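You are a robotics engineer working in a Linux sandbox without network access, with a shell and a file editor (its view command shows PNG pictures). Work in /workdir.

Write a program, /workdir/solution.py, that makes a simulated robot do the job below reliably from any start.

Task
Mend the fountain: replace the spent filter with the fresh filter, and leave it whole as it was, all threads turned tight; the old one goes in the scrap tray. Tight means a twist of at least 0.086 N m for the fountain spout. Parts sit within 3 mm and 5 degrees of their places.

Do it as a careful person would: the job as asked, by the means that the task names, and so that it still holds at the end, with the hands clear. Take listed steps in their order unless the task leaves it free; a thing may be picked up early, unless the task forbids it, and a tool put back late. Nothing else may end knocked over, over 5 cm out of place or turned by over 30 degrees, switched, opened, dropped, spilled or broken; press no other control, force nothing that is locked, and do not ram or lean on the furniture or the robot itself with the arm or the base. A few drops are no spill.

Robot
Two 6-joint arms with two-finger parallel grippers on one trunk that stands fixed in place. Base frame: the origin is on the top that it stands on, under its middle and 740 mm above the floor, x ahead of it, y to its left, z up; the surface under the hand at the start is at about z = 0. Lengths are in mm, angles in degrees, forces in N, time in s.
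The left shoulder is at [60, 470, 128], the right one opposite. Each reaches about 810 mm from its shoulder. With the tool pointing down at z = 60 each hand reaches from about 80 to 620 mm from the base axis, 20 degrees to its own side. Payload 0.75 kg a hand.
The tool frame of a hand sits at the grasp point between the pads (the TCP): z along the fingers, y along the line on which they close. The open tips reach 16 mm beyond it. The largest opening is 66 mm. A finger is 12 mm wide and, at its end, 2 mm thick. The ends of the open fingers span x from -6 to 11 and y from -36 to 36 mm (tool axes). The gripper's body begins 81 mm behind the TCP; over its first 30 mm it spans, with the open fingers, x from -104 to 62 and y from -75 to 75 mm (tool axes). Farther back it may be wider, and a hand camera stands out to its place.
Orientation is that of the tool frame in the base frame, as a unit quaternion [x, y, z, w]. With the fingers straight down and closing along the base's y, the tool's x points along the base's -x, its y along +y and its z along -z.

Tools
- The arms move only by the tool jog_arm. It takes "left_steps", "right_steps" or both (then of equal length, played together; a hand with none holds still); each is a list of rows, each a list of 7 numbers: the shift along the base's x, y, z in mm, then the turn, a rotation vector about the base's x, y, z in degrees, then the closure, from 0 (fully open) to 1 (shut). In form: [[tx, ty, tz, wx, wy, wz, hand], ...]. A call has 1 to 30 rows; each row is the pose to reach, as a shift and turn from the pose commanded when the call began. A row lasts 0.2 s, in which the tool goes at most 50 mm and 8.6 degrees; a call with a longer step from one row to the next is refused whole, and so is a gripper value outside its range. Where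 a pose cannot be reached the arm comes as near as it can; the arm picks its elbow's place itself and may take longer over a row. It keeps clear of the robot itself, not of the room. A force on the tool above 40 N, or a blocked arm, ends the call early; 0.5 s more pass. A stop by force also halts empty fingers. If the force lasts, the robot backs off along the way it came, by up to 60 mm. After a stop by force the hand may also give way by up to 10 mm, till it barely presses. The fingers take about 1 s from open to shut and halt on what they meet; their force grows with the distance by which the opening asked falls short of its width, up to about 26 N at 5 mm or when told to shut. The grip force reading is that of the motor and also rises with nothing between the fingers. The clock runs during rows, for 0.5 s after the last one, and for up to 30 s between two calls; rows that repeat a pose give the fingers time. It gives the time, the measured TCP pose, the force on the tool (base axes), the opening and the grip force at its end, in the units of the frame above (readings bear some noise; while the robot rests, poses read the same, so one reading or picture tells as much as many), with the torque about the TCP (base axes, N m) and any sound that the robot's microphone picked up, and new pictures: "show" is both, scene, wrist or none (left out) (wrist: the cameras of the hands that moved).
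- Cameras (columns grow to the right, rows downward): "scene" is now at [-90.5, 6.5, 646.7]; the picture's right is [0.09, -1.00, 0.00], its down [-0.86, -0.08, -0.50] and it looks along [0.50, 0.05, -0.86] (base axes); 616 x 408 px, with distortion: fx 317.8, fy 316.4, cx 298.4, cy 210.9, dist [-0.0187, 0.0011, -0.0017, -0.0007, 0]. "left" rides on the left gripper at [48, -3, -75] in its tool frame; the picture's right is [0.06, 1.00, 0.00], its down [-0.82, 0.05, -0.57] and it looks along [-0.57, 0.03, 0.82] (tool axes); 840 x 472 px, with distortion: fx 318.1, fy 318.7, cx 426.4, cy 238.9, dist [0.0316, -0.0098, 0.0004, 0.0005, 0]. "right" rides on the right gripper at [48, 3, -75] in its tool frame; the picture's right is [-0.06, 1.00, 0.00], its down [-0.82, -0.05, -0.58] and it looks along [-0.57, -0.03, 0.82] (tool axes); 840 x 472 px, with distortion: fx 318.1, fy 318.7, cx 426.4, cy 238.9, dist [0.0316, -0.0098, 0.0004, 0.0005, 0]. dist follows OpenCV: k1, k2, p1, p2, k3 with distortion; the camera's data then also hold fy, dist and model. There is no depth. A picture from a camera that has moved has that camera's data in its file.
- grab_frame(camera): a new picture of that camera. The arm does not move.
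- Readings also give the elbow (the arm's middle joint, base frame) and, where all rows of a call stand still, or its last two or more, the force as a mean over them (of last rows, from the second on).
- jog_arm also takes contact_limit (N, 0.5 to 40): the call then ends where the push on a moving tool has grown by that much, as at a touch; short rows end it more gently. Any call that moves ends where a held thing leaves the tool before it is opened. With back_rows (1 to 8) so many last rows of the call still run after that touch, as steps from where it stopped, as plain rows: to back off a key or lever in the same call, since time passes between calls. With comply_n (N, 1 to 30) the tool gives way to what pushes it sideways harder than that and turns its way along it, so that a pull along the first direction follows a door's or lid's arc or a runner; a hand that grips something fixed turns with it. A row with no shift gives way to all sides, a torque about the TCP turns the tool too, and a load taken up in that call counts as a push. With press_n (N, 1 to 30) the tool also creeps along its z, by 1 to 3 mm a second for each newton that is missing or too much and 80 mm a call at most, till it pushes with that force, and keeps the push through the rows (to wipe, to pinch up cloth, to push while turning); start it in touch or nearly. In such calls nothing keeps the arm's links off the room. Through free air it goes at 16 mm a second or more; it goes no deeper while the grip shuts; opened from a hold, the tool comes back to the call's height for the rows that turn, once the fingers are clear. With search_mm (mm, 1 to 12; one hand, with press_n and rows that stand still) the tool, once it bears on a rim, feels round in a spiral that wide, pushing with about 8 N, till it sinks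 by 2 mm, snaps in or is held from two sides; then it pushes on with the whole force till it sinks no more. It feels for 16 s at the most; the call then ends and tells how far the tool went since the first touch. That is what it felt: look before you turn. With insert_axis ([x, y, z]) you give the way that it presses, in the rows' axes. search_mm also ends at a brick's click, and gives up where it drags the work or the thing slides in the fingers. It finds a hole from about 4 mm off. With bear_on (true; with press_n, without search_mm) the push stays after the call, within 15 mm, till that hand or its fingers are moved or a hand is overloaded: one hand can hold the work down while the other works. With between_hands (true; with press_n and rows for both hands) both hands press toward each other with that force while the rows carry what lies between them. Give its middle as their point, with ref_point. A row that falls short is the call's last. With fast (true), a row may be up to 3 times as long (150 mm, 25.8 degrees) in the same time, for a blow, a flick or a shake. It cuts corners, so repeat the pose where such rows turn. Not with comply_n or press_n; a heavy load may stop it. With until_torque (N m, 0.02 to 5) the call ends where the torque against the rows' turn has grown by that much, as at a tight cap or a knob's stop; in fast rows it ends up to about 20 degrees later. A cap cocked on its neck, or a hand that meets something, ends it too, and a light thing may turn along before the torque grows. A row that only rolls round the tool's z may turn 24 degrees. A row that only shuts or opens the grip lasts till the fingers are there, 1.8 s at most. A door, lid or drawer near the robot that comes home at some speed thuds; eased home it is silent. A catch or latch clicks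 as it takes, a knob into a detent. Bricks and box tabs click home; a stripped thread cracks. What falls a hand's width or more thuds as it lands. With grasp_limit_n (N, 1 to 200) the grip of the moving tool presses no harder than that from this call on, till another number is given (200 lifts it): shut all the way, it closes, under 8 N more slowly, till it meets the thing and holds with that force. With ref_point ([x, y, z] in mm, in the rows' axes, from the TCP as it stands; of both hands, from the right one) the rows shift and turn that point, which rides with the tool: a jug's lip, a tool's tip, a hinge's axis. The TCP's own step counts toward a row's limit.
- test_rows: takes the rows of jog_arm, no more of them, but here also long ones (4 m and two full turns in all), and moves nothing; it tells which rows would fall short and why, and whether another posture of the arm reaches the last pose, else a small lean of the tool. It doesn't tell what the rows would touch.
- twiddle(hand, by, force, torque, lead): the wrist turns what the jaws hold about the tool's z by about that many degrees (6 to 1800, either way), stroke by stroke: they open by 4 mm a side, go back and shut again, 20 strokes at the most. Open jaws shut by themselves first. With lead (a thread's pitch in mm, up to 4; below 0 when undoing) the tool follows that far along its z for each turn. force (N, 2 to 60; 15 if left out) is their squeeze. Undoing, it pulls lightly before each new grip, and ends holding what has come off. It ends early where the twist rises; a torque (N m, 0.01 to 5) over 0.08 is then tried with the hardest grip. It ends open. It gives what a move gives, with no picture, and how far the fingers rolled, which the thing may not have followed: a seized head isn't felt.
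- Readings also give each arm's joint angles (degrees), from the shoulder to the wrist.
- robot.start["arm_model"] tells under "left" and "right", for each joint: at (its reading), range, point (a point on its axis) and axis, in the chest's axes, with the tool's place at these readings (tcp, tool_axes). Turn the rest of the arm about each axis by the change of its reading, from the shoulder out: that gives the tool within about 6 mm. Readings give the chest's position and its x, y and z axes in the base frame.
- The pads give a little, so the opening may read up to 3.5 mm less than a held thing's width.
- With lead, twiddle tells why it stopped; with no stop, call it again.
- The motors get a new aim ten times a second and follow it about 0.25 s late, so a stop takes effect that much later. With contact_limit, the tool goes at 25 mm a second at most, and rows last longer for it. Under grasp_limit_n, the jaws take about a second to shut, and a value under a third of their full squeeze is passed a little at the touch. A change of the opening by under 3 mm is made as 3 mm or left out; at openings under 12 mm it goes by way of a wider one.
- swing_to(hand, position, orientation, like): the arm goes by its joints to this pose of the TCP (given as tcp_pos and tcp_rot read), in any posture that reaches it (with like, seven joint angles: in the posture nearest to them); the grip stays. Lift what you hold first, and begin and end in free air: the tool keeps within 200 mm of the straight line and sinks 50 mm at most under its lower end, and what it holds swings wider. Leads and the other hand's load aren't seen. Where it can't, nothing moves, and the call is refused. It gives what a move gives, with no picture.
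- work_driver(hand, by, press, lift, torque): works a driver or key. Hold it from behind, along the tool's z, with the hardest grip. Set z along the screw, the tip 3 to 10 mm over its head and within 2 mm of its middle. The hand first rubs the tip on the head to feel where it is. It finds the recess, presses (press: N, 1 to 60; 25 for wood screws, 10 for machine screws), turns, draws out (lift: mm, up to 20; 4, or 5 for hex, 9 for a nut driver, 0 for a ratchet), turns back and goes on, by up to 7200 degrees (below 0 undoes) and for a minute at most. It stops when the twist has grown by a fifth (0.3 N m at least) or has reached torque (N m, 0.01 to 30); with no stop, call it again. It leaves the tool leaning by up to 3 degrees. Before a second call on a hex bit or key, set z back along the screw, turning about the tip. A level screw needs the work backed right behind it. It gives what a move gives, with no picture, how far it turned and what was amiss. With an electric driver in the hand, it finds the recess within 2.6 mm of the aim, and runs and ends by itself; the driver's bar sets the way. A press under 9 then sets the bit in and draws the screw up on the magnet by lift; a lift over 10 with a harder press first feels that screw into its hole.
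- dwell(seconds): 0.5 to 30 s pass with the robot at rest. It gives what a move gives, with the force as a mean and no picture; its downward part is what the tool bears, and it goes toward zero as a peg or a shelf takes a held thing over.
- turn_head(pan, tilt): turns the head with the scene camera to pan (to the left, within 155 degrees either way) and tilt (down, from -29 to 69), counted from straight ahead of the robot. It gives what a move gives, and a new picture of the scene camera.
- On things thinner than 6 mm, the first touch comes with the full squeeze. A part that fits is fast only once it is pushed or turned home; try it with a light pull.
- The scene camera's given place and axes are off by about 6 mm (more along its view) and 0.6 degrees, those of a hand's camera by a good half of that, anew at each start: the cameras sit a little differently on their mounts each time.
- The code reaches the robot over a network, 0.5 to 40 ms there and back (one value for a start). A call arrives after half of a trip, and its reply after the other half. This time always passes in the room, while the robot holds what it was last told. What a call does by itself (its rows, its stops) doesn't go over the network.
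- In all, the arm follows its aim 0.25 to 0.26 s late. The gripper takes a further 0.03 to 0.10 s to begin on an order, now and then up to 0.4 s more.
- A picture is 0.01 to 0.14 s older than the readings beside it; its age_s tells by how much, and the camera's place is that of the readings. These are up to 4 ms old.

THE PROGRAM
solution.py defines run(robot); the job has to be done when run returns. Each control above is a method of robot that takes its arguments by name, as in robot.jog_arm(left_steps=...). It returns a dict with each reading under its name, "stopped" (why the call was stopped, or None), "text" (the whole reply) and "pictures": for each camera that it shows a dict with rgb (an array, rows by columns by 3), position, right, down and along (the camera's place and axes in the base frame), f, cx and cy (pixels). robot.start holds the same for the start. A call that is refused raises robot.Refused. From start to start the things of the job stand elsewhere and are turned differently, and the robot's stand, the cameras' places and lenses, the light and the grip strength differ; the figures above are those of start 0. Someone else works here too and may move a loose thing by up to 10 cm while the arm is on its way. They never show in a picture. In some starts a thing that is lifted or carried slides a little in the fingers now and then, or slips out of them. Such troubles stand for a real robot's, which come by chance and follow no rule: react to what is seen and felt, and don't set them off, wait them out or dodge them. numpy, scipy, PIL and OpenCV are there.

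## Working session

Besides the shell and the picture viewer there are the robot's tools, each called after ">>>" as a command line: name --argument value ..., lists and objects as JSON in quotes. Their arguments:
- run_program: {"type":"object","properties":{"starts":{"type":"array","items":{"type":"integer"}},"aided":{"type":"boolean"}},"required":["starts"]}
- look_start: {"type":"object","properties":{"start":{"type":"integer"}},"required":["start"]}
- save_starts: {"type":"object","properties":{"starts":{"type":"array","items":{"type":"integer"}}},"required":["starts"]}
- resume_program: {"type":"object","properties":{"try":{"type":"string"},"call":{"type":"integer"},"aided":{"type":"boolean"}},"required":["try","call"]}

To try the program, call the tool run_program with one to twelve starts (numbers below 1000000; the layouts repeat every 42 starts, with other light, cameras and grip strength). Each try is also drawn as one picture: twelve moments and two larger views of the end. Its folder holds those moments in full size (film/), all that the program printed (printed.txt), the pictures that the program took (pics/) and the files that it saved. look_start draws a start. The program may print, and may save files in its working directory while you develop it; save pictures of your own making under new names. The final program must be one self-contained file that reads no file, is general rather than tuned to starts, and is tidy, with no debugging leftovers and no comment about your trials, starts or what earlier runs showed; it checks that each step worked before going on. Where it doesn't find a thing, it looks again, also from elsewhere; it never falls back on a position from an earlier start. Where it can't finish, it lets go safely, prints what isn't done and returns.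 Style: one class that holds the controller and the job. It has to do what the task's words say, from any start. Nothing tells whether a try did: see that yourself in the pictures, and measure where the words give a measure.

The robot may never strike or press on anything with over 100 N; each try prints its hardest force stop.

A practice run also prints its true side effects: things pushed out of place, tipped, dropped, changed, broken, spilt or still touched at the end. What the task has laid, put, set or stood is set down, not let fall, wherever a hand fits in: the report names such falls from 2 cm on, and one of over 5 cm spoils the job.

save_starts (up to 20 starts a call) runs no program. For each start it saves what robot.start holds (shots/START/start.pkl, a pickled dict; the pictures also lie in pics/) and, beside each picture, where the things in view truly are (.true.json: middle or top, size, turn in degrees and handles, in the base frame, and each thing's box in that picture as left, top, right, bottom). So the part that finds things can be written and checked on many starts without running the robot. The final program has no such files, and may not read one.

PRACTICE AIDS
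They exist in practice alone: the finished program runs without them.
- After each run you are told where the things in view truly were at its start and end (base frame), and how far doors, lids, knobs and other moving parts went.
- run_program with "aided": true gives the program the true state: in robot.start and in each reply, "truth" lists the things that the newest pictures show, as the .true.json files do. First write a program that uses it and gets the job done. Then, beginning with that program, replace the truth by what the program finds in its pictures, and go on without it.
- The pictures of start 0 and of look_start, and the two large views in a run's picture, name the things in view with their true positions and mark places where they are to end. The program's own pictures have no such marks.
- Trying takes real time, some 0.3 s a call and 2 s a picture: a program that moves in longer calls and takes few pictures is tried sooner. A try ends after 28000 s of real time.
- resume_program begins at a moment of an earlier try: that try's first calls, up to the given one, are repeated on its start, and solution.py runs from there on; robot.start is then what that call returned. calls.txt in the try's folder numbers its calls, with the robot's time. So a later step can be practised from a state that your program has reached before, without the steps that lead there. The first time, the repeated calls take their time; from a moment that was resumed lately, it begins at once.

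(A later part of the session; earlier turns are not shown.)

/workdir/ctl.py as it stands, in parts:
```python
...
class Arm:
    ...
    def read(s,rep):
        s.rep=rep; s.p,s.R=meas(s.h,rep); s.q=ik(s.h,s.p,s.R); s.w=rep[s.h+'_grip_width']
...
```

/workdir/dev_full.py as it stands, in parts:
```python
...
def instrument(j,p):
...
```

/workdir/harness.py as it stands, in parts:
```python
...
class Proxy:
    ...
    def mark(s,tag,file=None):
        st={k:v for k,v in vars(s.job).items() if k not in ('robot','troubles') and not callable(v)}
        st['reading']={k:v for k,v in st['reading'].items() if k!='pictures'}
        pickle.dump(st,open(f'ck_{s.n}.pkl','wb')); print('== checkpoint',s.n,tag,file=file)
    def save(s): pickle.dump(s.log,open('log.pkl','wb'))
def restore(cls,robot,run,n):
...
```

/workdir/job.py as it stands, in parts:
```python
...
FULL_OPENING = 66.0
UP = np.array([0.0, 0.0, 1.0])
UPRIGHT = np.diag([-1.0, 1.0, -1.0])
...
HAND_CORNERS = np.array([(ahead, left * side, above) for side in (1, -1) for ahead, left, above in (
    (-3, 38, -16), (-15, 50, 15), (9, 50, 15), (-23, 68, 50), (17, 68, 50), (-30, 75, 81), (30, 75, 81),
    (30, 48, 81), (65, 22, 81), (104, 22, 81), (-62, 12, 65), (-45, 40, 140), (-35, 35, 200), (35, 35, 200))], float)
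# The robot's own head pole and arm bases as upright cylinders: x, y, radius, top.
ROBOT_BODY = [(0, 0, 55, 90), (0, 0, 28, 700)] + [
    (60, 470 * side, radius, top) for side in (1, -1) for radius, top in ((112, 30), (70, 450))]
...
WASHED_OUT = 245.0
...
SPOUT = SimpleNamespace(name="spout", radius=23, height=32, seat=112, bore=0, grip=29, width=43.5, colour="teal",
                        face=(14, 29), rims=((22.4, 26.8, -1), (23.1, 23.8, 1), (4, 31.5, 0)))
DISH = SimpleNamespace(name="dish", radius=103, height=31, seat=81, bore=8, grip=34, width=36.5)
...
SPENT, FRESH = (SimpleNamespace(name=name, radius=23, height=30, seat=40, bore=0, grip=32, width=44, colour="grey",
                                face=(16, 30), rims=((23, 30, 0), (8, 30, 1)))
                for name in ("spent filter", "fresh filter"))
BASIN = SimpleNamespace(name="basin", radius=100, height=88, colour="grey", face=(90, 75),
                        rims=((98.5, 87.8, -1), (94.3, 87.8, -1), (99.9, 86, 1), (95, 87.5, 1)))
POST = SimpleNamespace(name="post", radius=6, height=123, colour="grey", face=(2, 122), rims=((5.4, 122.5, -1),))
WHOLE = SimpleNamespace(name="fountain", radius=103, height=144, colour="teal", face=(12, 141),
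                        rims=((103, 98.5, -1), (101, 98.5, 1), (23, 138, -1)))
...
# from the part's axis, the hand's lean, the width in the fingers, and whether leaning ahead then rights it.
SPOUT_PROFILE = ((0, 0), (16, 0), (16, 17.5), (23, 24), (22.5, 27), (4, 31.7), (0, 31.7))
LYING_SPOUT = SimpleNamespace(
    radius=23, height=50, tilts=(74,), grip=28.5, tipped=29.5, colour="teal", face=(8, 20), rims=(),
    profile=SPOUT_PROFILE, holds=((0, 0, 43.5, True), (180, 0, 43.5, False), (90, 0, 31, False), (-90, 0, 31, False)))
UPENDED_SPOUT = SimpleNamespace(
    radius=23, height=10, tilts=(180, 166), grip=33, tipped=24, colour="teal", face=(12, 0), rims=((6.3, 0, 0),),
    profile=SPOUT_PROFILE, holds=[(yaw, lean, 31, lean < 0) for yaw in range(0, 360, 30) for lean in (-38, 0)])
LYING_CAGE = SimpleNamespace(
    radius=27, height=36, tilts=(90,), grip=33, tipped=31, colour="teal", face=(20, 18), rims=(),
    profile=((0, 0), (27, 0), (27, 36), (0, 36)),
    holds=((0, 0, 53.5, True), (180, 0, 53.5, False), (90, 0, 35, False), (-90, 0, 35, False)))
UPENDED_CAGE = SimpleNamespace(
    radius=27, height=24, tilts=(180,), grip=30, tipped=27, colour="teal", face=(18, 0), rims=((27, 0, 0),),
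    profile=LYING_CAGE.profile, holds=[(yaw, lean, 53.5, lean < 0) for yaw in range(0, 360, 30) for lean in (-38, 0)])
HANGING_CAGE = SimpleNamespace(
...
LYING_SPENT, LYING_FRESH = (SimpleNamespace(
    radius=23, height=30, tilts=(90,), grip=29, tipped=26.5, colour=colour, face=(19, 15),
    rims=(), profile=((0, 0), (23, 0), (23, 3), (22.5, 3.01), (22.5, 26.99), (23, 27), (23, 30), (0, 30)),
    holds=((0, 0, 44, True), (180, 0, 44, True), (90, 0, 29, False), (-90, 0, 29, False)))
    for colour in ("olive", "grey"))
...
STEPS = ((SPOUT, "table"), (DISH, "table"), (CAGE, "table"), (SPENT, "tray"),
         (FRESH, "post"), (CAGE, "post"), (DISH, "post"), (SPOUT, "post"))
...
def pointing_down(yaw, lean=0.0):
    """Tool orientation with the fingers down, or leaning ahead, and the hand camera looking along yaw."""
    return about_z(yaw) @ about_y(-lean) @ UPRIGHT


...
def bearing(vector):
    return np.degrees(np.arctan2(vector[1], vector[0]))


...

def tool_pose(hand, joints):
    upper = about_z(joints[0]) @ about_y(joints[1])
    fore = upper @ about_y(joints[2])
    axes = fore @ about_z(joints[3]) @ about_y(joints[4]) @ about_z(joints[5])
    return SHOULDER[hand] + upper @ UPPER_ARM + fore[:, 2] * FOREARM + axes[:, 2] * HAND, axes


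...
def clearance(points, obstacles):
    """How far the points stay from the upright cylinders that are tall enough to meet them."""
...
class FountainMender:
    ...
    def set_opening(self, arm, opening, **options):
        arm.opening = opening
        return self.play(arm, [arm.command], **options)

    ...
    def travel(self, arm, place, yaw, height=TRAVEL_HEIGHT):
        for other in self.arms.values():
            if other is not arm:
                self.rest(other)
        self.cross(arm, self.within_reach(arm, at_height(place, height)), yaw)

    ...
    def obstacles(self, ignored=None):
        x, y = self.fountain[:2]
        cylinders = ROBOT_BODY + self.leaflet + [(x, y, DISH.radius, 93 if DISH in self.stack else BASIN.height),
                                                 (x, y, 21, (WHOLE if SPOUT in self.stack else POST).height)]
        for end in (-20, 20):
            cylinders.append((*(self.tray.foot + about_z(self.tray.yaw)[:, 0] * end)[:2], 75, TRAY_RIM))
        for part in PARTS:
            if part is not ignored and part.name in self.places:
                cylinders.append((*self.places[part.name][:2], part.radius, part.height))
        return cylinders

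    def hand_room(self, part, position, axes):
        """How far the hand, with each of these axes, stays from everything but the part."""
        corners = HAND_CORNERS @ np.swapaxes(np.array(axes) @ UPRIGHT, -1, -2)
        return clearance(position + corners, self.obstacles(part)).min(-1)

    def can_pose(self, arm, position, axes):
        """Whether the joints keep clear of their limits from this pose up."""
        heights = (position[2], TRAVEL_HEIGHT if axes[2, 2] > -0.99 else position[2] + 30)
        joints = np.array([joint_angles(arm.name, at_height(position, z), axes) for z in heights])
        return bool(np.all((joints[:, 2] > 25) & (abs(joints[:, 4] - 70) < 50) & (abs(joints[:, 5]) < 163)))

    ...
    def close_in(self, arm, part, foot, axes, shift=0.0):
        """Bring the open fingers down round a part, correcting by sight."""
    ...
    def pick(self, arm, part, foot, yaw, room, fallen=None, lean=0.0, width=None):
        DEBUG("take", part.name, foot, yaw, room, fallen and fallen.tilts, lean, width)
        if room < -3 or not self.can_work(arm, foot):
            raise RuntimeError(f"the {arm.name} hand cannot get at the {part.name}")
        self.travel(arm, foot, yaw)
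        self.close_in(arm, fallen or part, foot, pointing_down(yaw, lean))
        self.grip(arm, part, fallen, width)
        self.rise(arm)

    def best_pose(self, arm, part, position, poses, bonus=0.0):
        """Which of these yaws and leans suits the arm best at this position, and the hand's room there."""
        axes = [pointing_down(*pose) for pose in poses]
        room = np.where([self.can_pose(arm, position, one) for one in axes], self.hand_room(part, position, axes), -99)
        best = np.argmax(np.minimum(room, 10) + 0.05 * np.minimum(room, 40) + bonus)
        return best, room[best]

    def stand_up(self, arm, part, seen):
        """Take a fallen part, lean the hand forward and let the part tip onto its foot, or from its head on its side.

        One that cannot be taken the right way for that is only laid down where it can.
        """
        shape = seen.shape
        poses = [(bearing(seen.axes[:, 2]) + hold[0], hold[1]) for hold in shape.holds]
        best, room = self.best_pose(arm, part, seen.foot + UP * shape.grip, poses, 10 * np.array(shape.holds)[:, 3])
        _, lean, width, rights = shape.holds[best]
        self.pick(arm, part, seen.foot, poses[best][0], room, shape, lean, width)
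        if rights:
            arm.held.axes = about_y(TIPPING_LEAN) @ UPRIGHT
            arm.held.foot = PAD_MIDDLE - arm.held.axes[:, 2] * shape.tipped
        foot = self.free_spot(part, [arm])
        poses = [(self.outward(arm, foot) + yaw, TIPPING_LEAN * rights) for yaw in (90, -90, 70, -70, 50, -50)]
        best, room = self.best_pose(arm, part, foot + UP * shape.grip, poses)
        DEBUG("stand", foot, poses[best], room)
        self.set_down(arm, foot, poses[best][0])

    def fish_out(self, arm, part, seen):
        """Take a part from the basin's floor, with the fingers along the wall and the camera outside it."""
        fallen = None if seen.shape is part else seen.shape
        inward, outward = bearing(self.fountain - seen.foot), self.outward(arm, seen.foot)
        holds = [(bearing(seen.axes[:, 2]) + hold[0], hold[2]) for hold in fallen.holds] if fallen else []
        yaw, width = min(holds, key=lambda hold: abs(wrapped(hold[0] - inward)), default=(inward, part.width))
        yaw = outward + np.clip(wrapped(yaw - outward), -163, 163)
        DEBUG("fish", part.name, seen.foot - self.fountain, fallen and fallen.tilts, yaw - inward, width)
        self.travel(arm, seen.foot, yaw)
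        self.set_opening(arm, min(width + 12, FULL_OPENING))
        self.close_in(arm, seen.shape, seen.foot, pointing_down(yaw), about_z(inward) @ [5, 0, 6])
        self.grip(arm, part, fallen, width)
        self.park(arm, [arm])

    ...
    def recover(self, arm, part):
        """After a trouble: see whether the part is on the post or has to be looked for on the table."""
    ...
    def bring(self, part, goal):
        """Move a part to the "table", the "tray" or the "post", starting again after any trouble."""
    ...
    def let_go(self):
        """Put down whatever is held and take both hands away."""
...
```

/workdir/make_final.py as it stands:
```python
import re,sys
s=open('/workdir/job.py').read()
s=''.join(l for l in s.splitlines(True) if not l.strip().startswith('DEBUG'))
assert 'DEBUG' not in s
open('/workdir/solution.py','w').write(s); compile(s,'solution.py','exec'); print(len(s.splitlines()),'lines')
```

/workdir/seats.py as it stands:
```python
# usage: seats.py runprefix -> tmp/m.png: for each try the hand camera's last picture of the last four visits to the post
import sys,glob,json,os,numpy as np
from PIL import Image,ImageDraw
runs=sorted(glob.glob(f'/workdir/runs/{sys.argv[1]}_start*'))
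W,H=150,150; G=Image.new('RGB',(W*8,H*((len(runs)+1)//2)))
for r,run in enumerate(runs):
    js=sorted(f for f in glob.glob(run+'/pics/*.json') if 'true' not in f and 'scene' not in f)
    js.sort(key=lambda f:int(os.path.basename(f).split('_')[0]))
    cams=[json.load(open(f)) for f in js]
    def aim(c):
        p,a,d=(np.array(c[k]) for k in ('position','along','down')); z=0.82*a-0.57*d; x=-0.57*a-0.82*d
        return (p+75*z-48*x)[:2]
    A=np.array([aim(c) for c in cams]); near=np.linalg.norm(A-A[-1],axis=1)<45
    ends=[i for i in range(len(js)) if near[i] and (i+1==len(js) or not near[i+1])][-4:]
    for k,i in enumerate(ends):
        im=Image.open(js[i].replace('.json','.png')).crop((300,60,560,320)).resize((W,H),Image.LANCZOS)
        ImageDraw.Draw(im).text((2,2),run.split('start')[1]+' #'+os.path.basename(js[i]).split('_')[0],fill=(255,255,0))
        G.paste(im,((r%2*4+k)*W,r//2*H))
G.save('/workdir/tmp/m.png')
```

```bash
cd /workdir && python - <<'E'
s=open('job.py').read()
def rep(a,b):
    global s
    assert s.count(a)==1,(s.count(a),a)
    s=s.replace(a,b)
rep('''# The robot's own head pole''','''# How these corners move as the fingers open.
CORNER_TRAVEL = np.sign(HAND_CORNERS) * [0, 0.5, 0] * (HAND_CORNERS[:, 2:] <= 50)
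# The robot's own head pole''')
rep('''        cylinders = ROBOT_BODY + self.leaflet + [(x, y, DISH.radius, 93 if DISH in self.stack else BASIN.height),
                                                 (x, y, 21, (WHOLE if SPOUT in self.stack else POST).height)]
''','''        cylinders = ROBOT_BODY + self.leaflet + [
            (x, y, DISH.radius, 93) if DISH in self.stack else (x, y, BASIN.radius, BASIN.height),
            (x, y, 21, (WHOLE if SPOUT in self.stack else POST).height)]
''')
rep('''    def hand_room(self, part, position, axes):
        """How far the hand, with each of these axes, stays from everything but the part."""
        corners = HAND_CORNERS @ np.swapaxes(np.array(axes) @ UPRIGHT, -1, -2)
''','''    def hand_room(self, part, position, axes, openings=FULL_OPENING):
        """How far the hand, with each of these axes and openings, stays from everything but the part."""
        corners = HAND_CORNERS + np.multiply.outer(np.subtract(openings, FULL_OPENING), CORNER_TRAVEL)
        corners = corners @ np.swapaxes(np.array(axes) @ UPRIGHT, -1, -2)
''')
rep('''def tool_pose(hand, joints):''','''def opening_for(width):
    return np.minimum(width + 12, FULL_OPENING)


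def tool_pose(hand, joints):''')
rep('''        self.set_opening(arm, min(width + 12, FULL_OPENING))
''','''        self.set_opening(arm, opening_for(width))
''')
rep('''        self.travel(arm, foot, yaw)
        self.close_in(arm, fallen or part, foot, pointing_down(yaw, lean))
''','''        self.travel(arm, foot, yaw)
        if fallen:
            self.set_opening(arm, opening_for(width))
        self.close_in(arm, fallen or part, foot, pointing_down(yaw, lean))
''')
rep('''    def best_pose(self, arm, part, position, poses, bonus=0.0):''','''    def best_pose(self, arm, part, position, poses, openings=FULL_OPENING, bonus=0.0):''')
rep('''        room = np.where([self.can_pose(arm, position, one) for one in axes], self.hand_room(part, position, axes), -99)
''','''        room = self.hand_room(part, position, axes, openings)
        room[[not self.can_pose(arm, position, one) for one in axes]] = -99
''')
rep('''        best, room = self.best_pose(arm, part, seen.foot + UP * shape.grip, poses, 10 * np.array(shape.holds)[:, 3])
''','''        _, leans, widths, righting = np.array(shape.holds).T
        best, room = self.best_pose(arm, part, seen.foot + UP * shape.grip, poses, opening_for(widths),
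                                    10 * righting - abs(leans) / 30)
''')
open('job.py','w').write(s)
E
cat > t_room.py <<'E'
import job,numpy as np
from job import *
obs=[(0,0,100,88)]
def room(pos,yaw,lean,op):
    c=HAND_CORNERS+(op-66)*CORNER_TRAVEL
    return clearance(pos+c@(pointing_down(yaw,lean)@UPRIGHT).T,obs).min()
for name,sh,wa,wl,half in (('filter',LYING_SPENT,44,29,15),('cage',LYING_CAGE,53.5,35,18),('spout',LYING_SPOUT,43.5,31,14)):
  print(name)
  for a in range(0,91,15):
    r=94+half*np.cos(np.radians(a))+sh.radius*np.sin(np.radians(a)); pos=np.array([r,0,sh.grip])
    print('  axis',a,'r',round(r),'old %.0f'%max(room(pos,a+y,0,66) for y in (0,180,90,-90)),'narrow across %.0f along %.0f'%(max(room(pos,a+y,0,opening_for(wa)) for y in (0,180)),max(room(pos,a+y,0,opening_for(wl)) for y in (90,-90))),
     'lean30 along',[round(max(room(pos,a+y,l,opening_for(wl)) for y in (90,-90))) for l in (30,-30)],'across',[round(max(room(pos,a+y,l,opening_for(wa)) for y in (0,180))) for l in (30,-30)])
E
python t_room.py
```

```text
filter
  axis 0 r 109 old 12 narrow across 10 along -28 lean30 along [-30, -33] across [9, 4]
  axis 15 r 114 old 1 narrow across -1 along -24 lean30 along [-21, -23] across [5, 0]
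  axis 30 r 118 old -14 narrow across -14 along -18 lean30 along [-14, -16] across [1, -4]
  axis 45 r 121 old -18 narrow across -18 along -18 lean30 along [-2, -7] across [-6, -10]
  axis 60 r 121 old -12 narrow across -21 along -12 lean30 along [6, 1] across [-15, -18]
  axis 75 r 120 old 6 narrow across -26 along 2 lean30 along [11, 6] across [-23, -25]
  axis 90 r 117 old 19 narrow across -27 along 14 lean30 along [14, 9] across [-30, -33]
cage
  axis 0 r 112 old 14 narrow across 14 along -28 lean30 along [-30, -33] across [13, 8]
  axis 15 r 118 old 4 narrow across 4 along -23 lean30 along [-20, -22] across [9, 4]
  axis 30 r 123 old -10 narrow across -10 along -16 lean30 along [-10, -13] across [4, -1]
  axis 45 r 126 old -11 narrow across -11 along -10 lean30 along [1, -3] across [-3, -8]
  axis 60 r 126 old -7 narrow across -19 along -7 lean30 along [10, 5] across [-13, -17]
  axis 75 r 125 old 9 narrow across -26 along 7 lean30 along [15, 10] across [-22, -24]
  axis 90 r 121 old 23 narrow across -28 along 19 lean30 along [19, 14] across [-30, -34]
spout
  axis 0 r 108 old 11 narrow across 9 along -30 lean30 along [-32, -35] across [8, 3]
  axis 15 r 113 old 0 narrow across -2 along -26 lean30 along [-23, -25] across [4, -1]
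  axis 30 r 118 old -15 narrow across -15 along -19 lean30 along [-15, -17] across [0, -5]
  axis 45 r 120 old -19 narrow across -19 along -19 lean30 along [-3, -8] across [-6, -11]
  axis 60 r 121 old -12 narrow across -21 along -12 lean30 along [5, 0] across [-15, -19]
  axis 75 r 120 old 5 narrow across -26 along 2 lean30 along [10, 5] across [-23, -25]
  axis 90 r 117 old 19 narrow across -27 along 15 lean30 along [15, 10] across [-30, -33]
```

```bash
cd /workdir && python - <<'E'
s=open('job.py').read()
def rep(a,b):
    global s
    assert s.count(a)==1,(s.count(a),a)
    s=s.replace(a,b)
def back(b,a): rep(a,b)
back('''# The robot's own head pole''','''# How these corners move as the fingers open.
CORNER_TRAVEL = np.sign(HAND_CORNERS) * [0, 0.5, 0] * (HAND_CORNERS[:, 2:] <= 50)
# The robot's own head pole''')
back('''    def hand_room(self, part, position, axes):
        """How far the hand, with each of these axes, stays from everything but the part."""
        corners = HAND_CORNERS @ np.swapaxes(np.array(axes) @ UPRIGHT, -1, -2)
''','''    def hand_room(self, part, position, axes, openings=FULL_OPENING):
        """How far the hand, with each of these axes and openings, stays from everything but the part."""
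        corners = HAND_CORNERS + np.multiply.outer(np.subtract(openings, FULL_OPENING), CORNER_TRAVEL)
        corners = corners @ np.swapaxes(np.array(axes) @ UPRIGHT, -1, -2)
''')
back('''def tool_pose(hand, joints):''','''def opening_for(width):
    return np.minimum(width + 12, FULL_OPENING)


def tool_pose(hand, joints):''')
back('''        self.set_opening(arm, min(width + 12, FULL_OPENING))
''','''        self.set_opening(arm, opening_for(width))
''')
back('''        self.travel(arm, foot, yaw)
        self.close_in(arm, fallen or part, foot, pointing_down(yaw, lean))
''','''        self.travel(arm, foot, yaw)
        if fallen:
            self.set_opening(arm, opening_for(width))
        self.close_in(arm, fallen or part, foot, pointing_down(yaw, lean))
''')
back('''    def best_pose(self, arm, part, position, poses, bonus=0.0):''','''    def best_pose(self, arm, part, position, poses, openings=FULL_OPENING, bonus=0.0):''')
back('''        room = np.where([self.can_pose(arm, position, one) for one in axes], self.hand_room(part, position, axes), -99)
''','''        room = self.hand_room(part, position, axes, openings)
        room[[not self.can_pose(arm, position, one) for one in axes]] = -99
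''')
rep('''        _, leans, widths, righting = np.array(shape.holds).T
        best, room = self.best_pose(arm, part, seen.foot + UP * shape.grip, poses, opening_for(widths),
                                    10 * righting - abs(leans) / 30)
''','''        bonus = [10 if rights else -abs(lean) / 10 for _, lean, _, rights in shape.holds]
        best, room = self.best_pose(arm, part, seen.foot + UP * shape.grip, poses, bonus)
''')
rep('''SPOUT_PROFILE = (''','''SQUARE_POSES = [(yaw, lean) for yaw in (0, 90, 180, 270) for lean in (0, 30)]
ROUND_POSES = [(yaw, lean) for yaw in range(0, 360, 30) for lean in (-38, 0)]
SPOUT_PROFILE = (''')
rep('''    profile=SPOUT_PROFILE, holds=((0, 0, 43.5, True), (180, 0, 43.5, False), (90, 0, 31, False), (-90, 0, 31, False)))''',
'''    profile=SPOUT_PROFILE,
    holds=[(yaw, lean, 31 if yaw % 180 else 43.5, yaw == lean == 0) for yaw, lean in SQUARE_POSES])''')
rep('''holds=[(yaw, lean, 31, lean < 0) for yaw in range(0, 360, 30) for lean in (-38, 0)])''','''holds=[(yaw, lean, 31, lean < 0) for yaw, lean in ROUND_POSES])''')
rep('''    holds=((0, 0, 53.5, True), (180, 0, 53.5, False), (90, 0, 35, False), (-90, 0, 35, False)))''',
'''    holds=[(yaw, lean, 35 if yaw % 180 else 53.5, yaw == lean == 0) for yaw, lean in SQUARE_POSES])''')
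rep('''holds=[(yaw, lean, 53.5, lean < 0) for yaw in range(0, 360, 30) for lean in (-38, 0)])''','''holds=[(yaw, lean, 53.5, lean < 0) for yaw, lean in ROUND_POSES])''')
rep('''    holds=((0, 0, 44, True), (180, 0, 44, True), (90, 0, 29, False), (-90, 0, 29, False)))''',
'''    holds=[(yaw, lean, 29 if yaw % 180 else 44, yaw % 180 == lean == 0) for yaw, lean in SQUARE_POSES])''')
rep('''        if room < -3 or not''','''        if room < -5 or not''')
open('job.py','w').write(s)
E
cat runs/043_start117/ck.txt runs/043_start118/ck.txt | head -12; cat > dev_res.py <<'E'
# resume from a checkpoint and finish the job from a given step
import sys; sys.path.insert(0,'/workdir')
from job import *
import job, harness, traceback, dev_full
RUN,N,FIRST,RECOVER='043_start117',185,3,True
def run(robot):
    j,p=harness.restore(FountainMender,robot,RUN,N); dev_full.instrument(j,p)
    try:
        if RECOVER: j.recover(j.main,STEPS[FIRST][0])
        for s in STEPS[FIRST:]: j.bring(*s)
        j.let_go()
    except Exception as e: print(p.n,traceback.format_exc()[-300:]); p.mark('end')
    finally: p.save()
E
cp dev_res.py solution.py
```

```text
== checkpoint 185 trouble
== checkpoint 193 trouble
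== checkpoint 211 trouble
== checkpoint 229 trouble
== checkpoint 248 trouble
== checkpoint 266 trouble
== checkpoint 285 trouble
== checkpoint 303 trouble
== checkpoint 159 trouble
== checkpoint 241 trouble
== checkpoint 334 trouble
== checkpoint 374 troubleTraceback (most recent call last):
  File "<stdin>", line 23, in <module>
  File "<stdin>", line 6, in back
  File "<stdin>", line 4, in rep
AssertionError: (2, '        self.set_opening(arm, opening_for(width))\n')
```

>>> resume_program --try "043_start117" --call 185 --aided true

```text
start 117: the program ran to its end; ended at 558 s after 144 calls; force stops 0; side effects: fn spent was dropped, not set down; picture: runs/044_start117/film.png
truly, at the start (base frame, mm): fountain basin middle [283.0, 32.0, 61.0], turned -137.0 degrees; fresh filter middle [258.0, -176.0, 15.0], turned 5.0 degrees; drinking dish middle [283.0, 32.0, 97.0], turned -137.0 degrees; fountain spout middle [283.0, 32.0, 128.0], turned -137.0 degrees; scrap top [379.0, 352.0, 4.0], turned -86.0 degrees; leaflet middle [548.0, -28.0, 133.0], turned -92.0 degrees; scrap tray middle [379.0, 352.0, 18.0], turned -86.0 degrees
truly, at the end (base frame, mm): fountain basin middle [283.0, 32.0, 61.0], turned -137.0 degrees; fresh filter middle [258.0, -176.0, 15.0], turned 5.0 degrees; filter cage middle [279.0, 501.0, 18.0], turned -66.0 degrees; drinking dish middle [125.0, 204.0, 16.0], turned -151.0 degrees; fountain spout middle [301.0, 204.0, 16.0], turned -141.0 degrees; spent filter middle [368.0, 119.0, 22.0], turned -104.0 degrees; scrap top [379.0, 352.0, 4.0], turned -86.0 degrees; leaflet middle [548.0, -28.0, 133.0], turned -92.0 degrees; scrap tray middle [379.0, 352.0, 18.0], turned -86.0 degrees
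Starting again with the spent filter: the left hand cannot get at the spent filter.
   at call 191 ['take_from_table', 'stand_up', 'pick'] [322.72 167.47 173.29]
     T spent filter [368.0, 119.0, 22.0] yaw -104.0 tilt 90 [-6.0, 50.0]
Starting again with the spent filter: the left hand cannot get at the spent filter.
   at call 210 ['take_from_table', 'stand_up', 'pick'] [454.1  118.26 180.65]
     T spent filter [368.0, 119.0, 22.0] yaw -104.0 tilt 90 [-6.0, 50.0]
Starting again with the spent filter: the left hand cannot get at the spent filter.
   at call 229 ['take_from_table', 'stand_up', 'pick'] [453.99 118.66 178.57]
     T spent filter [368.0, 119.0, 22.0] yaw -104.0 tilt 90 [-6.0, 50.0]
Starting again with the spent filter: the left hand cannot get at the spent filter.
   at call 250 ['take_from_table', 'stand_up', 'pick'] [457.46 118.08 174.85]
     T spent filter [368.0, 119.0, 22.0] yaw -104.0 tilt 90 [-6.0, 50.0]
Starting again with the spent filter: the left hand cannot get at the spent filter.
   at call 269 ['take_from_table', 'stand_up', 'pick'] [456.08 119.56 180.45]
     T spent filter [368.0, 119.0, 22.0] yaw -104.0 tilt 90 [-6.0, 50.0]
Starting again with the spent filter: the left hand cannot get at the spent filter.
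   at call 289 ['take_from_table', 'stand_up', 'pick'] [456.57 119.97 179.75]
     T spent filter [368.0, 119.0, 22.0] yaw -104.0 tilt 90 [-6.0, 50.0]
Starting again with the spent filter: the left hand cannot get at the spent filter.
   at call 308 ['take_from_table', 'stand_up', 'pick'] [456.68 117.67 175.86]
     T spent filter [368.0, 119.0, 22.0] yaw -104.0 tilt 90 [-6.0, 50.0]
Starting again with the spent filter: the left hand cannot get at the spent filter.
   at call 328 ['take_from_table', 'stand_up', 'pick'] [456.67 119.76 179.66]
     T spent filter [368.0, 119.0, 22.0] yaw -104.0 tilt 90 [-6.0, 50.0]
329 ' '+goal,log); bring(part,goal); p.T(part.name,'basin',file=log)
                                              ~~~~~^^^^^^^^^^^
  File "/workdir/job.py", line 1382, in bring
    raise RuntimeError(f"the {part.name} does not get to the {goal}")
RuntimeError: the spent filter does not get to the tray

== checkpoint 329 end
```

```bash
cd /workdir && python - <<'E'
s=open('job.py').read()
def rep(a,b):
    global s
    assert s.count(a)==1,(s.count(a),a)
    s=s.replace(a,b)
rep('''# How these corners move as the fingers open.
CORNER_TRAVEL = np.sign(HAND_CORNERS) * [0, 0.5, 0] * (HAND_CORNERS[:, 2:] <= 50)
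''','')
rep('''    def hand_room(self, part, position, axes, openings=FULL_OPENING):
        """How far the hand, with each of these axes and openings, stays from everything but the part."""
        corners = HAND_CORNERS + np.multiply.outer(np.subtract(openings, FULL_OPENING), CORNER_TRAVEL)
        corners = corners @ np.swapaxes(np.array(axes) @ UPRIGHT, -1, -2)
''','''    def hand_room(self, part, position, axes):
        """How far the hand, with each of these axes, stays from everything but the part."""
        corners = HAND_CORNERS @ np.swapaxes(np.array(axes) @ UPRIGHT, -1, -2)
''')
rep('''def opening_for(width):
    return np.minimum(width + 12, FULL_OPENING)


''','')
rep('''        if fallen:
            self.set_opening(arm, opening_for(width))
''','')
rep('''        self.set_opening(arm, opening_for(width))
''','''        self.set_opening(arm, min(width + 12, FULL_OPENING))
''')
rep('''poses, openings=FULL_OPENING, bonus=0.0):''','''poses, bonus=0.0):''')
rep('''        room = self.hand_room(part, position, axes, openings)
''','''        room = self.hand_room(part, position, axes)
''')
rep('''        _, leans, widths, righting = np.array(shape.holds).T
        best, room = self.best_pose(arm, part, seen.foot + UP * shape.grip, poses, opening_for(widths),
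                                    10 * righting - abs(leans) / 30)
''','''        bonus = [10 if rights else -abs(lean) / 10 for _, lean, _, rights in shape.holds]
        best, room = self.best_pose(arm, part, seen.foot + UP * shape.grip, poses, bonus)
''')
rep('''SPOUT_PROFILE = (''','''SQUARE_POSES = [(yaw, lean) for yaw in (0, 90, 180, 270) for lean in (0, 30)]
ROUND_POSES = [(yaw, lean) for yaw in range(0, 360, 30) for lean in (-38, 0)]
SPOUT_PROFILE = (''')
rep('''    profile=SPOUT_PROFILE, holds=((0, 0, 43.5, True), (180, 0, 43.5, False), (90, 0, 31, False), (-90, 0, 31, False)))''',
'''    profile=SPOUT_PROFILE,
    holds=[(yaw, lean, 31 if yaw % 180 else 43.5, yaw == lean == 0) for yaw, lean in SQUARE_POSES])''')
rep('''holds=[(yaw, lean, 31, lean < 0) for yaw in range(0, 360, 30) for lean in (-38, 0)])''','''holds=[(yaw, lean, 31, lean < 0) for yaw, lean in ROUND_POSES])''')
rep('''    holds=((0, 0, 53.5, True), (180, 0, 53.5, False), (90, 0, 35, False), (-90, 0, 35, False)))''',
'''    holds=[(yaw, lean, 35 if yaw % 180 else 53.5, yaw == lean == 0) for yaw, lean in SQUARE_POSES])''')
rep('''holds=[(yaw, lean, 53.5, lean < 0) for yaw in range(0, 360, 30) for lean in (-38, 0)])''','''holds=[(yaw, lean, 53.5, lean < 0) for yaw, lean in ROUND_POSES])''')
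rep('''    holds=((0, 0, 44, True), (180, 0, 44, True), (90, 0, 29, False), (-90, 0, 29, False)))''',
'''    holds=[(yaw, lean, 29 if yaw % 180 else 44, yaw % 180 == lean == 0) for yaw, lean in SQUARE_POSES])''')
rep('''        if room < -3 or not''','''        if room < -5 or not''')
open('job.py','w').write(s)
E
grep -n "opening_for\|CORNER_TRAVEL" job.py; python - <<'E'
import job,harness,pickle,numpy as np
from job import *
class R: start=None; Refused=Exception
import types
r=R(); r.start={}
j,p=harness.restore(FountainMender,r,'043_start117',303)
sh=LYING_SPENT; foot=np.array([372.5,122.8,-1.4]); b=bearing([-0.97,0.23])
for arm in j.arms.values():
  print(arm.name,[(h[:2],round(float(j.hand_room(SPENT,foot+UP*sh.grip,[pointing_down(b+h[0],h[1])])[0])),j.can_pose(arm,foot+UP*sh.grip,pointing_down(b+h[0],h[1]))) for h in sh.holds])
E
```

```text
left [((0, 0), -21, True), ((0, 30), -16, False), ((90, 0), -11, True), ((90, 30), 4, True), ((180, 0), -25, True), ((180, 30), -57, True), ((270, 0), -17, True), ((270, 30), -44, True)]
right [((0, 0), -21, False), ((0, 30), -16, False), ((90, 0), -11, False), ((90, 30), 4, False), ((180, 0), -25, False), ((180, 30), -57, False), ((270, 0), -17, False), ((270, 30), -44, False)]
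```

>>> resume_program --try "043_start117" --call 185 --aided true

```text
start 117: the program ran to its end; ended at 852 s after 391 calls; force stops 0; side effects: none; picture: runs/045_start117/film.png
truly, at the start (base frame, mm): fountain basin middle [283.0, 32.0, 61.0], turned -137.0 degrees; fresh filter middle [258.0, -176.0, 15.0], turned 5.0 degrees; drinking dish middle [283.0, 32.0, 97.0], turned -137.0 degrees; fountain spout middle [283.0, 32.0, 128.0], turned -137.0 degrees; scrap top [379.0, 352.0, 4.0], turned -86.0 degrees; leaflet middle [548.0, -28.0, 133.0], turned -92.0 degrees; scrap tray middle [379.0, 352.0, 18.0], turned -86.0 degrees
truly, at the end (base frame, mm): fountain basin middle [279.0, 32.0, 61.0], turned -139.0 degrees; drinking dish middle [279.0, 32.0, 97.0], turned -139.0 degrees; fountain spout middle [279.0, 32.0, 128.0], turned -46.0 degrees; spent filter middle [384.0, 350.0, 19.0], turned -40.0 degrees; scrap top [379.0, 352.0, 4.0], turned -86.0 degrees; scrap tray middle [379.0, 352.0, 18.0], turned -86.0 degrees
The spout is tightened with 0.21 N m.
```

```bash
cd /workdir
awk 'length>120 && !/DEBUG/ {print FILENAME": "FNR": "length}' job.py; python make_final.py && python -c "import solution" && cp job.py tmp/job_046.py
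```

```text
1384 lines
```

>>> run_program --starts '[118,120,121,122,123,124,125,126,127,128,129,130]'

```text
start 118: the program ran to its end; ended at 631 s after 443 calls; force stops 0; side effects: none; picture: runs/046_start118/film.png
truly, at the start (base frame, mm): fountain basin middle [260.0, 98.0, 61.0], turned -106.0 degrees; fresh filter middle [336.0, -324.0, 15.0], turned -35.0 degrees; drinking dish middle [260.0, 98.0, 97.0], turned -106.0 degrees; fountain spout middle [260.0, 98.0, 128.0], turned -106.0 degrees; scrap top [317.0, 367.0, 4.0], turned -75.0 degrees; scrap tray middle [317.0, 367.0, 18.0], turned -75.0 degrees; leaflet middle [554.0, 54.0, 133.0], turned -78.0 degrees
truly, at the end (base frame, mm): fountain basin middle [261.0, 102.0, 61.0], turned -104.0 degrees; drinking dish middle [261.0, 103.0, 97.0], turned -104.0 degrees; fountain spout middle [261.0, 102.0, 128.0], turned 8.0 degrees; spent filter middle [320.0, 367.0, 19.0], turned -30.0 degrees; scrap top [317.0, 367.0, 4.0], turned -75.0 degrees; scrap tray middle [317.0, 367.0, 18.0], turned -75.0 degrees
The spout is tightened with 0.25 N m.
The fountain is whole again with the fresh filter; the spent one is in the tray.

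start 120: the program ran to its end; ended at 709 s after 484 calls; force stops 0; side effects: none; picture: runs/046_start120/film.png
truly, at the start (base frame, mm): fountain basin middle [253.0, 52.0, 61.0], turned -148.0 degrees; fresh filter middle [282.0, -256.0, 15.0], turned 99.0 degrees; drinking dish middle [253.0, 52.0, 97.0], turned -148.0 degrees; fountain spout middle [253.0, 52.0, 128.0], turned -148.0 degrees; scrap top [306.0, 289.0, 4.0], turned -81.0 degrees; scrap tray middle [306.0, 289.0, 18.0], turned -81.0 degrees; leaflet middle [566.0, 100.0, 133.0], turned -101.0 degrees
truly, at the end (base frame, mm): fountain basin middle [252.0, 53.0, 61.0], turned -149.0 degrees; drinking dish middle [252.0, 53.0, 97.0], turned -148.0 degrees; fountain spout middle [252.0, 53.0, 128.0], turned -35.0 degrees; spent filter middle [306.0, 287.0, 19.0], turned -71.0 degrees; scrap top [306.0, 289.0, 4.0], turned -81.0 degrees; scrap tray middle [306.0, 289.0, 18.0], turned -81.0 degrees
The spout is tightened with 0.23 N m.
The fountain is whole again with the fresh filter; the spent one is in the tray.

start 121: the program ran to its end; ended at 690 s after 476 calls; force stops 0; side effects: none; picture: runs/046_start121/film.png
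truly, at the start (base frame, mm): fountain basin middle [273.0, 59.0, 61.0], turned -98.0 degrees; fresh filter middle [97.0, -206.0, 15.0], turned -99.0 degrees; drinking dish middle [273.0, 59.0, 97.0], turned -98.0 degrees; fountain spout middle [273.0, 59.0, 128.0], turned -98.0 degrees; scrap top [267.0, 382.0, 4.0], turned -64.0 degrees; scrap tray middle [267.0, 382.0, 18.0], turned -64.0 degrees; leaflet middle [574.0, -66.0, 133.0], turned -81.0 degrees
truly, at the end (base frame, mm): fountain basin middle [274.0, 60.0, 61.0], turned -97.0 degrees; drinking dish middle [275.0, 59.0, 97.0], turned -97.0 degrees; fountain spout middle [274.0, 60.0, 128.0], turned 13.0 degrees; spent filter middle [268.0, 382.0, 19.0], turned -12.0 degrees; scrap top [267.0, 382.0, 4.0], turned -64.0 degrees; scrap tray middle [267.0, 382.0, 18.0], turned -64.0 degrees
Starting again with the cage: it is no longer where it was.
The spout is tightened with 0.20 N m.
The fountain is whole again with the fresh filter; the spent one is in the tray.

start 122: the program ran to its end; ended at 664 s after 450 calls; force stops 0; side effects: none; picture: runs/046_start122/film.png
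truly, at the start (base frame, mm): fountain basin middle [207.0, 74.0, 61.0], turned -107.0 degrees; fresh filter middle [225.0, -337.0, 15.0], turned -60.0 degrees; drinking dish middle [207.0, 74.0, 97.0], turned -107.0 degrees; fountain spout middle [207.0, 74.0, 128.0], turned -107.0 degrees; scrap top [246.0, 315.0, 4.0], turned -75.0 degrees; scrap tray middle [246.0, 315.0, 18.0], turned -75.0 degrees; leaflet middle [501.0, 23.0, 133.0], turned -82.0 degrees
truly, at the end (base frame, mm): fountain basin middle [210.0, 77.0, 61.0], turned -104.0 degrees; drinking dish middle [210.0, 77.0, 97.0], turned -104.0 degrees; fountain spout middle [210.0, 77.0, 128.0], turned 7.0 degrees; spent filter middle [247.0, 313.0, 19.0], turned -24.0 degrees; scrap top [246.0, 315.0, 4.0], turned -75.0 degrees; scrap tray middle [246.0, 315.0, 18.0], turned -75.0 degrees
The spout is tightened with 0.24 N m.
The fountain is whole again with the fresh filter; the spent one is in the tray.

start 123: the program ran to its end; ended at 646 s after 467 calls; force stops 0; side effects: none; picture: runs/046_start123/film.png
truly, at the start (base frame, mm): fountain basin middle [324.0, 50.0, 61.0], turned -93.0 degrees; fresh filter middle [167.0, -84.0, 15.0], turned 142.0 degrees; drinking dish middle [324.0, 50.0, 97.0], turned -93.0 degrees; fountain spout middle [324.0, 50.0, 128.0], turned -93.0 degrees; scrap top [218.0, 272.0, 4.0], turned -106.0 degrees; scrap tray middle [218.0, 272.0, 18.0], turned -106.0 degrees; leaflet middle [555.0, -80.0, 133.0], turned -87.0 degrees
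truly, at the end (base frame, mm): fountain basin middle [323.0, 54.0, 61.0], turned -95.0 degrees; drinking dish middle [324.0, 54.0, 97.0], turned -95.0 degrees; fountain spout middle [323.0, 54.0, 128.0], turned 10.0 degrees; spent filter middle [219.0, 270.0, 19.0], turned -58.0 degrees; scrap top [218.0, 272.0, 4.0], turned -106.0 degrees; scrap tray middle [218.0, 272.0, 18.0], turned -106.0 degrees
Starting again with the spent filter: the spent filter is not in the fingers.
The spout is tightened with 0.19 N m.
The fountain is whole again with the fresh filter; the spent one is in the tray.

start 124: the program ran to its end; ended at 601 s after 415 calls; force stops 0; side effects: none; picture: runs/046_start124/film.png
truly, at the start (base frame, mm): fountain basin middle [232.0, 0.0, 61.0], turned -107.0 degrees; fresh filter middle [255.0, -215.0, 15.0], turned 83.0 degrees; drinking dish middle [232.0, 0.0, 97.0], turned -107.0 degrees; fountain spout middle [232.0, 0.0, 128.0], turned -107.0 degrees; scrap top [185.0, 305.0, 4.0], turned -63.0 degrees; leaflet middle [490.0, 53.0, 133.0], turned -89.0 degrees; scrap tray middle [185.0, 305.0, 18.0], turned -63.0 degrees
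truly, at the end (base frame, mm): fountain basin middle [230.0, -1.0, 61.0], turned -106.0 degrees; fresh filter middle [230.0, -2.0, 55.0], turned 117.0 degrees; filter cage middle [231.0, -1.0, 58.0], turned -105.0 degrees; drinking dish middle [230.0, -2.0, 97.0], turned -105.0 degrees; fountain spout middle [230.0, -1.0, 128.0], turned 9.0 degrees; spent filter middle [184.0, 302.0, 19.0], turned -20.0 degrees; scrap top [185.0, 304.0, 4.0], turned -63.0 degrees; scrap tray middle [185.0, 304.0, 18.0], turned -63.0 degrees
The spout is tightened with 0.24 N m.
The fountain is whole again with the fresh filter; the spent one is in the tray.

start 125: the program ran to its end; ended at 664 s after 464 calls; force stops 0; side effects: none; picture: runs/046_start125/film.png
truly, at the start (base frame, mm): fountain basin middle [193.0, -68.0, 61.0], turned -71.0 degrees; fresh filter middle [304.0, -286.0, 15.0], turned 132.0 degrees; drinking dish middle [193.0, -68.0, 97.0], turned -71.0 degrees; fountain spout middle [193.0, -68.0, 128.0], turned -71.0 degrees; scrap top [141.0, 283.0, 4.0], turned -73.0 degrees; leaflet middle [527.0, -112.0, 133.0], turned -89.0 degrees; scrap tray middle [141.0, 283.0, 18.0], turned -73.0 degrees
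truly, at the end (base frame, mm): fountain basin middle [191.0, -68.0, 61.0], turned -70.0 degrees; fresh filter middle [192.0, -69.0, 55.0], turned 168.0 degrees; drinking dish middle [192.0, -68.0, 97.0], turned -69.0 degrees; fountain spout middle [191.0, -68.0, 128.0], turned 43.0 degrees; spent filter middle [139.0, 283.0, 19.0], turned -107.0 degrees; scrap top [141.0, 283.0, 4.0], turned -73.0 degrees; scrap tray middle [141.0, 283.0, 18.0], turned -73.0 degrees; leaflet middle [527.0, -112.0, 133.0], turned -89.0 degrees
Starting again with the dish: it is no longer where it was.
The spout is tightened with 0.28 N m.
The fountain is whole again with the fresh filter; the spent one is in the tray.

start 126: the program ran to its end; ended at 617 s after 435 calls; force stops 0; side effects: none; picture: runs/046_start126/film.png
truly, at the start (base frame, mm): fountain basin middle [253.0, 26.0, 61.0], turned -81.0 degrees; fresh filter middle [285.0, -296.0, 15.0], turned -64.0 degrees; drinking dish middle [253.0, 26.0, 97.0], turned -81.0 degrees; fountain spout middle [253.0, 26.0, 128.0], turned -81.0 degrees; scrap top [271.0, 380.0, 4.0], turned -100.0 degrees; leaflet middle [527.0, -119.0, 133.0], turned -90.0 degrees; scrap tray middle [271.0, 380.0, 18.0], turned -100.0 degrees
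truly, at the end (base frame, mm): fountain basin middle [254.0, 27.0, 61.0], turned -80.0 degrees; drinking dish middle [254.0, 28.0, 97.0], turned -81.0 degrees; fountain spout middle [254.0, 27.0, 128.0], turned 30.0 degrees; spent filter middle [269.0, 376.0, 19.0], turned -25.0 degrees; scrap top [272.0, 380.0, 4.0], turned -100.0 degrees; scrap tray middle [272.0, 380.0, 18.0], turned -100.0 degrees
The spout is tightened with 0.20 N m.
The fountain is whole again with the fresh filter; the spent one is in the tray.

start 127: the program ran to its end; ended at 655 s after 443 calls; force stops 0; side effects: none; picture: runs/046_start127/film.png
truly, at the start (base frame, mm): fountain basin middle [167.0, -4.0, 61.0], turned -86.0 degrees; fresh filter middle [300.0, -168.0, 15.0], turned -25.0 degrees; drinking dish middle [167.0, -4.0, 97.0], turned -86.0 degrees; fountain spout middle [167.0, -4.0, 128.0], turned -86.0 degrees; scrap top [160.0, 259.0, 4.0], turned -123.0 degrees; leaflet middle [489.0, -140.0, 133.0], turned -90.0 degrees; scrap tray middle [160.0, 259.0, 18.0], turned -123.0 degrees
truly, at the end (base frame, mm): fountain basin middle [169.0, 0.0, 61.0], turned -84.0 degrees; drinking dish middle [169.0, -1.0, 97.0], turned -84.0 degrees; fountain spout middle [169.0, 0.0, 128.0], turned 30.0 degrees; spent filter middle [161.0, 257.0, 19.0], turned -45.0 degrees; scrap top [160.0, 259.0, 4.0], turned -123.0 degrees; scrap tray middle [160.0, 259.0, 18.0], turned -123.0 degrees; leaflet middle [489.0, -140.0, 133.0], turned -90.0 degrees
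Starting again with the cage: it is no longer where it was.
The spout is tightened with 0.22 N m.
The fountain is whole again with the fresh filter; the spent one is in the tray.

start 128: the program ran to its end; ended at 579 s after 404 calls; force stops 0; side effects: none; picture: runs/046_start128/film.png
truly, at the start (base frame, mm): fountain basin middle [228.0, 40.0, 61.0], turned -142.0 degrees; fresh filter middle [211.0, -144.0, 15.0], turned 12.0 degrees; drinking dish middle [228.0, 40.0, 97.0], turned -142.0 degrees; fountain spout middle [228.0, 40.0, 128.0], turned -142.0 degrees; scrap top [269.0, 324.0, 4.0], turned -122.0 degrees; scrap tray middle [269.0, 324.0, 18.0], turned -122.0 degrees; leaflet middle [502.0, 119.0, 133.0], turned -94.0 degrees
truly, at the end (base frame, mm): fountain basin middle [227.0, 41.0, 61.0], turned -143.0 degrees; drinking dish middle [227.0, 40.0, 97.0], turned -143.0 degrees; fountain spout middle [227.0, 41.0, 128.0], turned -33.0 degrees; spent filter middle [271.0, 321.0, 19.0], turned -105.0 degrees; scrap top [269.0, 324.0, 4.0], turned -122.0 degrees; scrap tray middle [269.0, 324.0, 18.0], turned -122.0 degrees; leaflet middle [502.0, 119.0, 133.0], turned -94.0 degrees
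The spout is tightened with 0.19 N m.
The fountain is whole again with the fresh filter; the spent one is in the tray.

start 129: the program ran to its end; ended at 618 s after 427 calls; force stops 0; side effects: none; picture: runs/046_start129/film.png
truly, at the start (base frame, mm): fountain basin middle [210.0, 17.0, 61.0], turned -66.0 degrees; fresh filter middle [289.0, -239.0, 15.0], turned 126.0 degrees; drinking dish middle [210.0, 17.0, 97.0], turned -66.0 degrees; fountain spout middle [210.0, 17.0, 128.0], turned -66.0 degrees; scrap top [259.0, 269.0, 4.0], turned -121.0 degrees; leaflet middle [509.0, -171.0, 133.0], turned -98.0 degrees; scrap tray middle [259.0, 269.0, 18.0], turned -121.0 degrees
truly, at the end (base frame, mm): fountain basin middle [210.0, 18.0, 61.0], turned -65.0 degrees; drinking dish middle [210.0, 17.0, 97.0], turned -65.0 degrees; fountain spout middle [210.0, 18.0, 128.0], turned 44.0 degrees; spent filter middle [258.0, 270.0, 19.0], turned -23.0 degrees; scrap top [259.0, 269.0, 4.0], turned -121.0 degrees; scrap tray middle [259.0, 269.0, 18.0], turned -121.0 degrees; leaflet middle [509.0, -171.0, 133.0], turned -98.0 degrees
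The spout is tightened with 0.28 N m.
The fountain is whole again with the fresh filter; the spent one is in the tray.

start 130: the program ran to its end; ended at 620 s after 432 calls; force stops 0; side effects: none; picture: runs/046_start130/film.png
truly, at the start (base frame, mm): fountain basin middle [226.0, 42.0, 61.0], turned -79.0 degrees; fresh filter middle [341.0, -174.0, 15.0], turned 174.0 degrees; drinking dish middle [226.0, 42.0, 97.0], turned -79.0 degrees; fountain spout middle [226.0, 42.0, 128.0], turned -79.0 degrees; scrap top [257.0, 280.0, 4.0], turned -80.0 degrees; leaflet middle [510.0, -123.0, 133.0], turned -84.0 degrees; scrap tray middle [257.0, 280.0, 18.0], turned -80.0 degrees
truly, at the end (base frame, mm): fountain basin middle [227.0, 42.0, 61.0], turned -79.0 degrees; drinking dish middle [226.0, 43.0, 97.0], turned -79.0 degrees; fountain spout middle [227.0, 42.0, 128.0], turned 34.0 degrees; spent filter middle [258.0, 278.0, 19.0], turned -4.0 degrees; scrap top [257.0, 280.0, 4.0], turned -80.0 degrees; scrap tray middle [257.0, 280.0, 18.0], turned -80.0 degrees; leaflet middle [510.0, -123.0, 133.0], turned -84.0 degrees
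The spout is tightened with 0.20 N m.
The fountain is whole again with the fresh filter; the spent one is in the tray.
```

```bash
cd /workdir && cp solution.py tmp/solution_046.py && python seats.py 046
```

```text
(no output)
```

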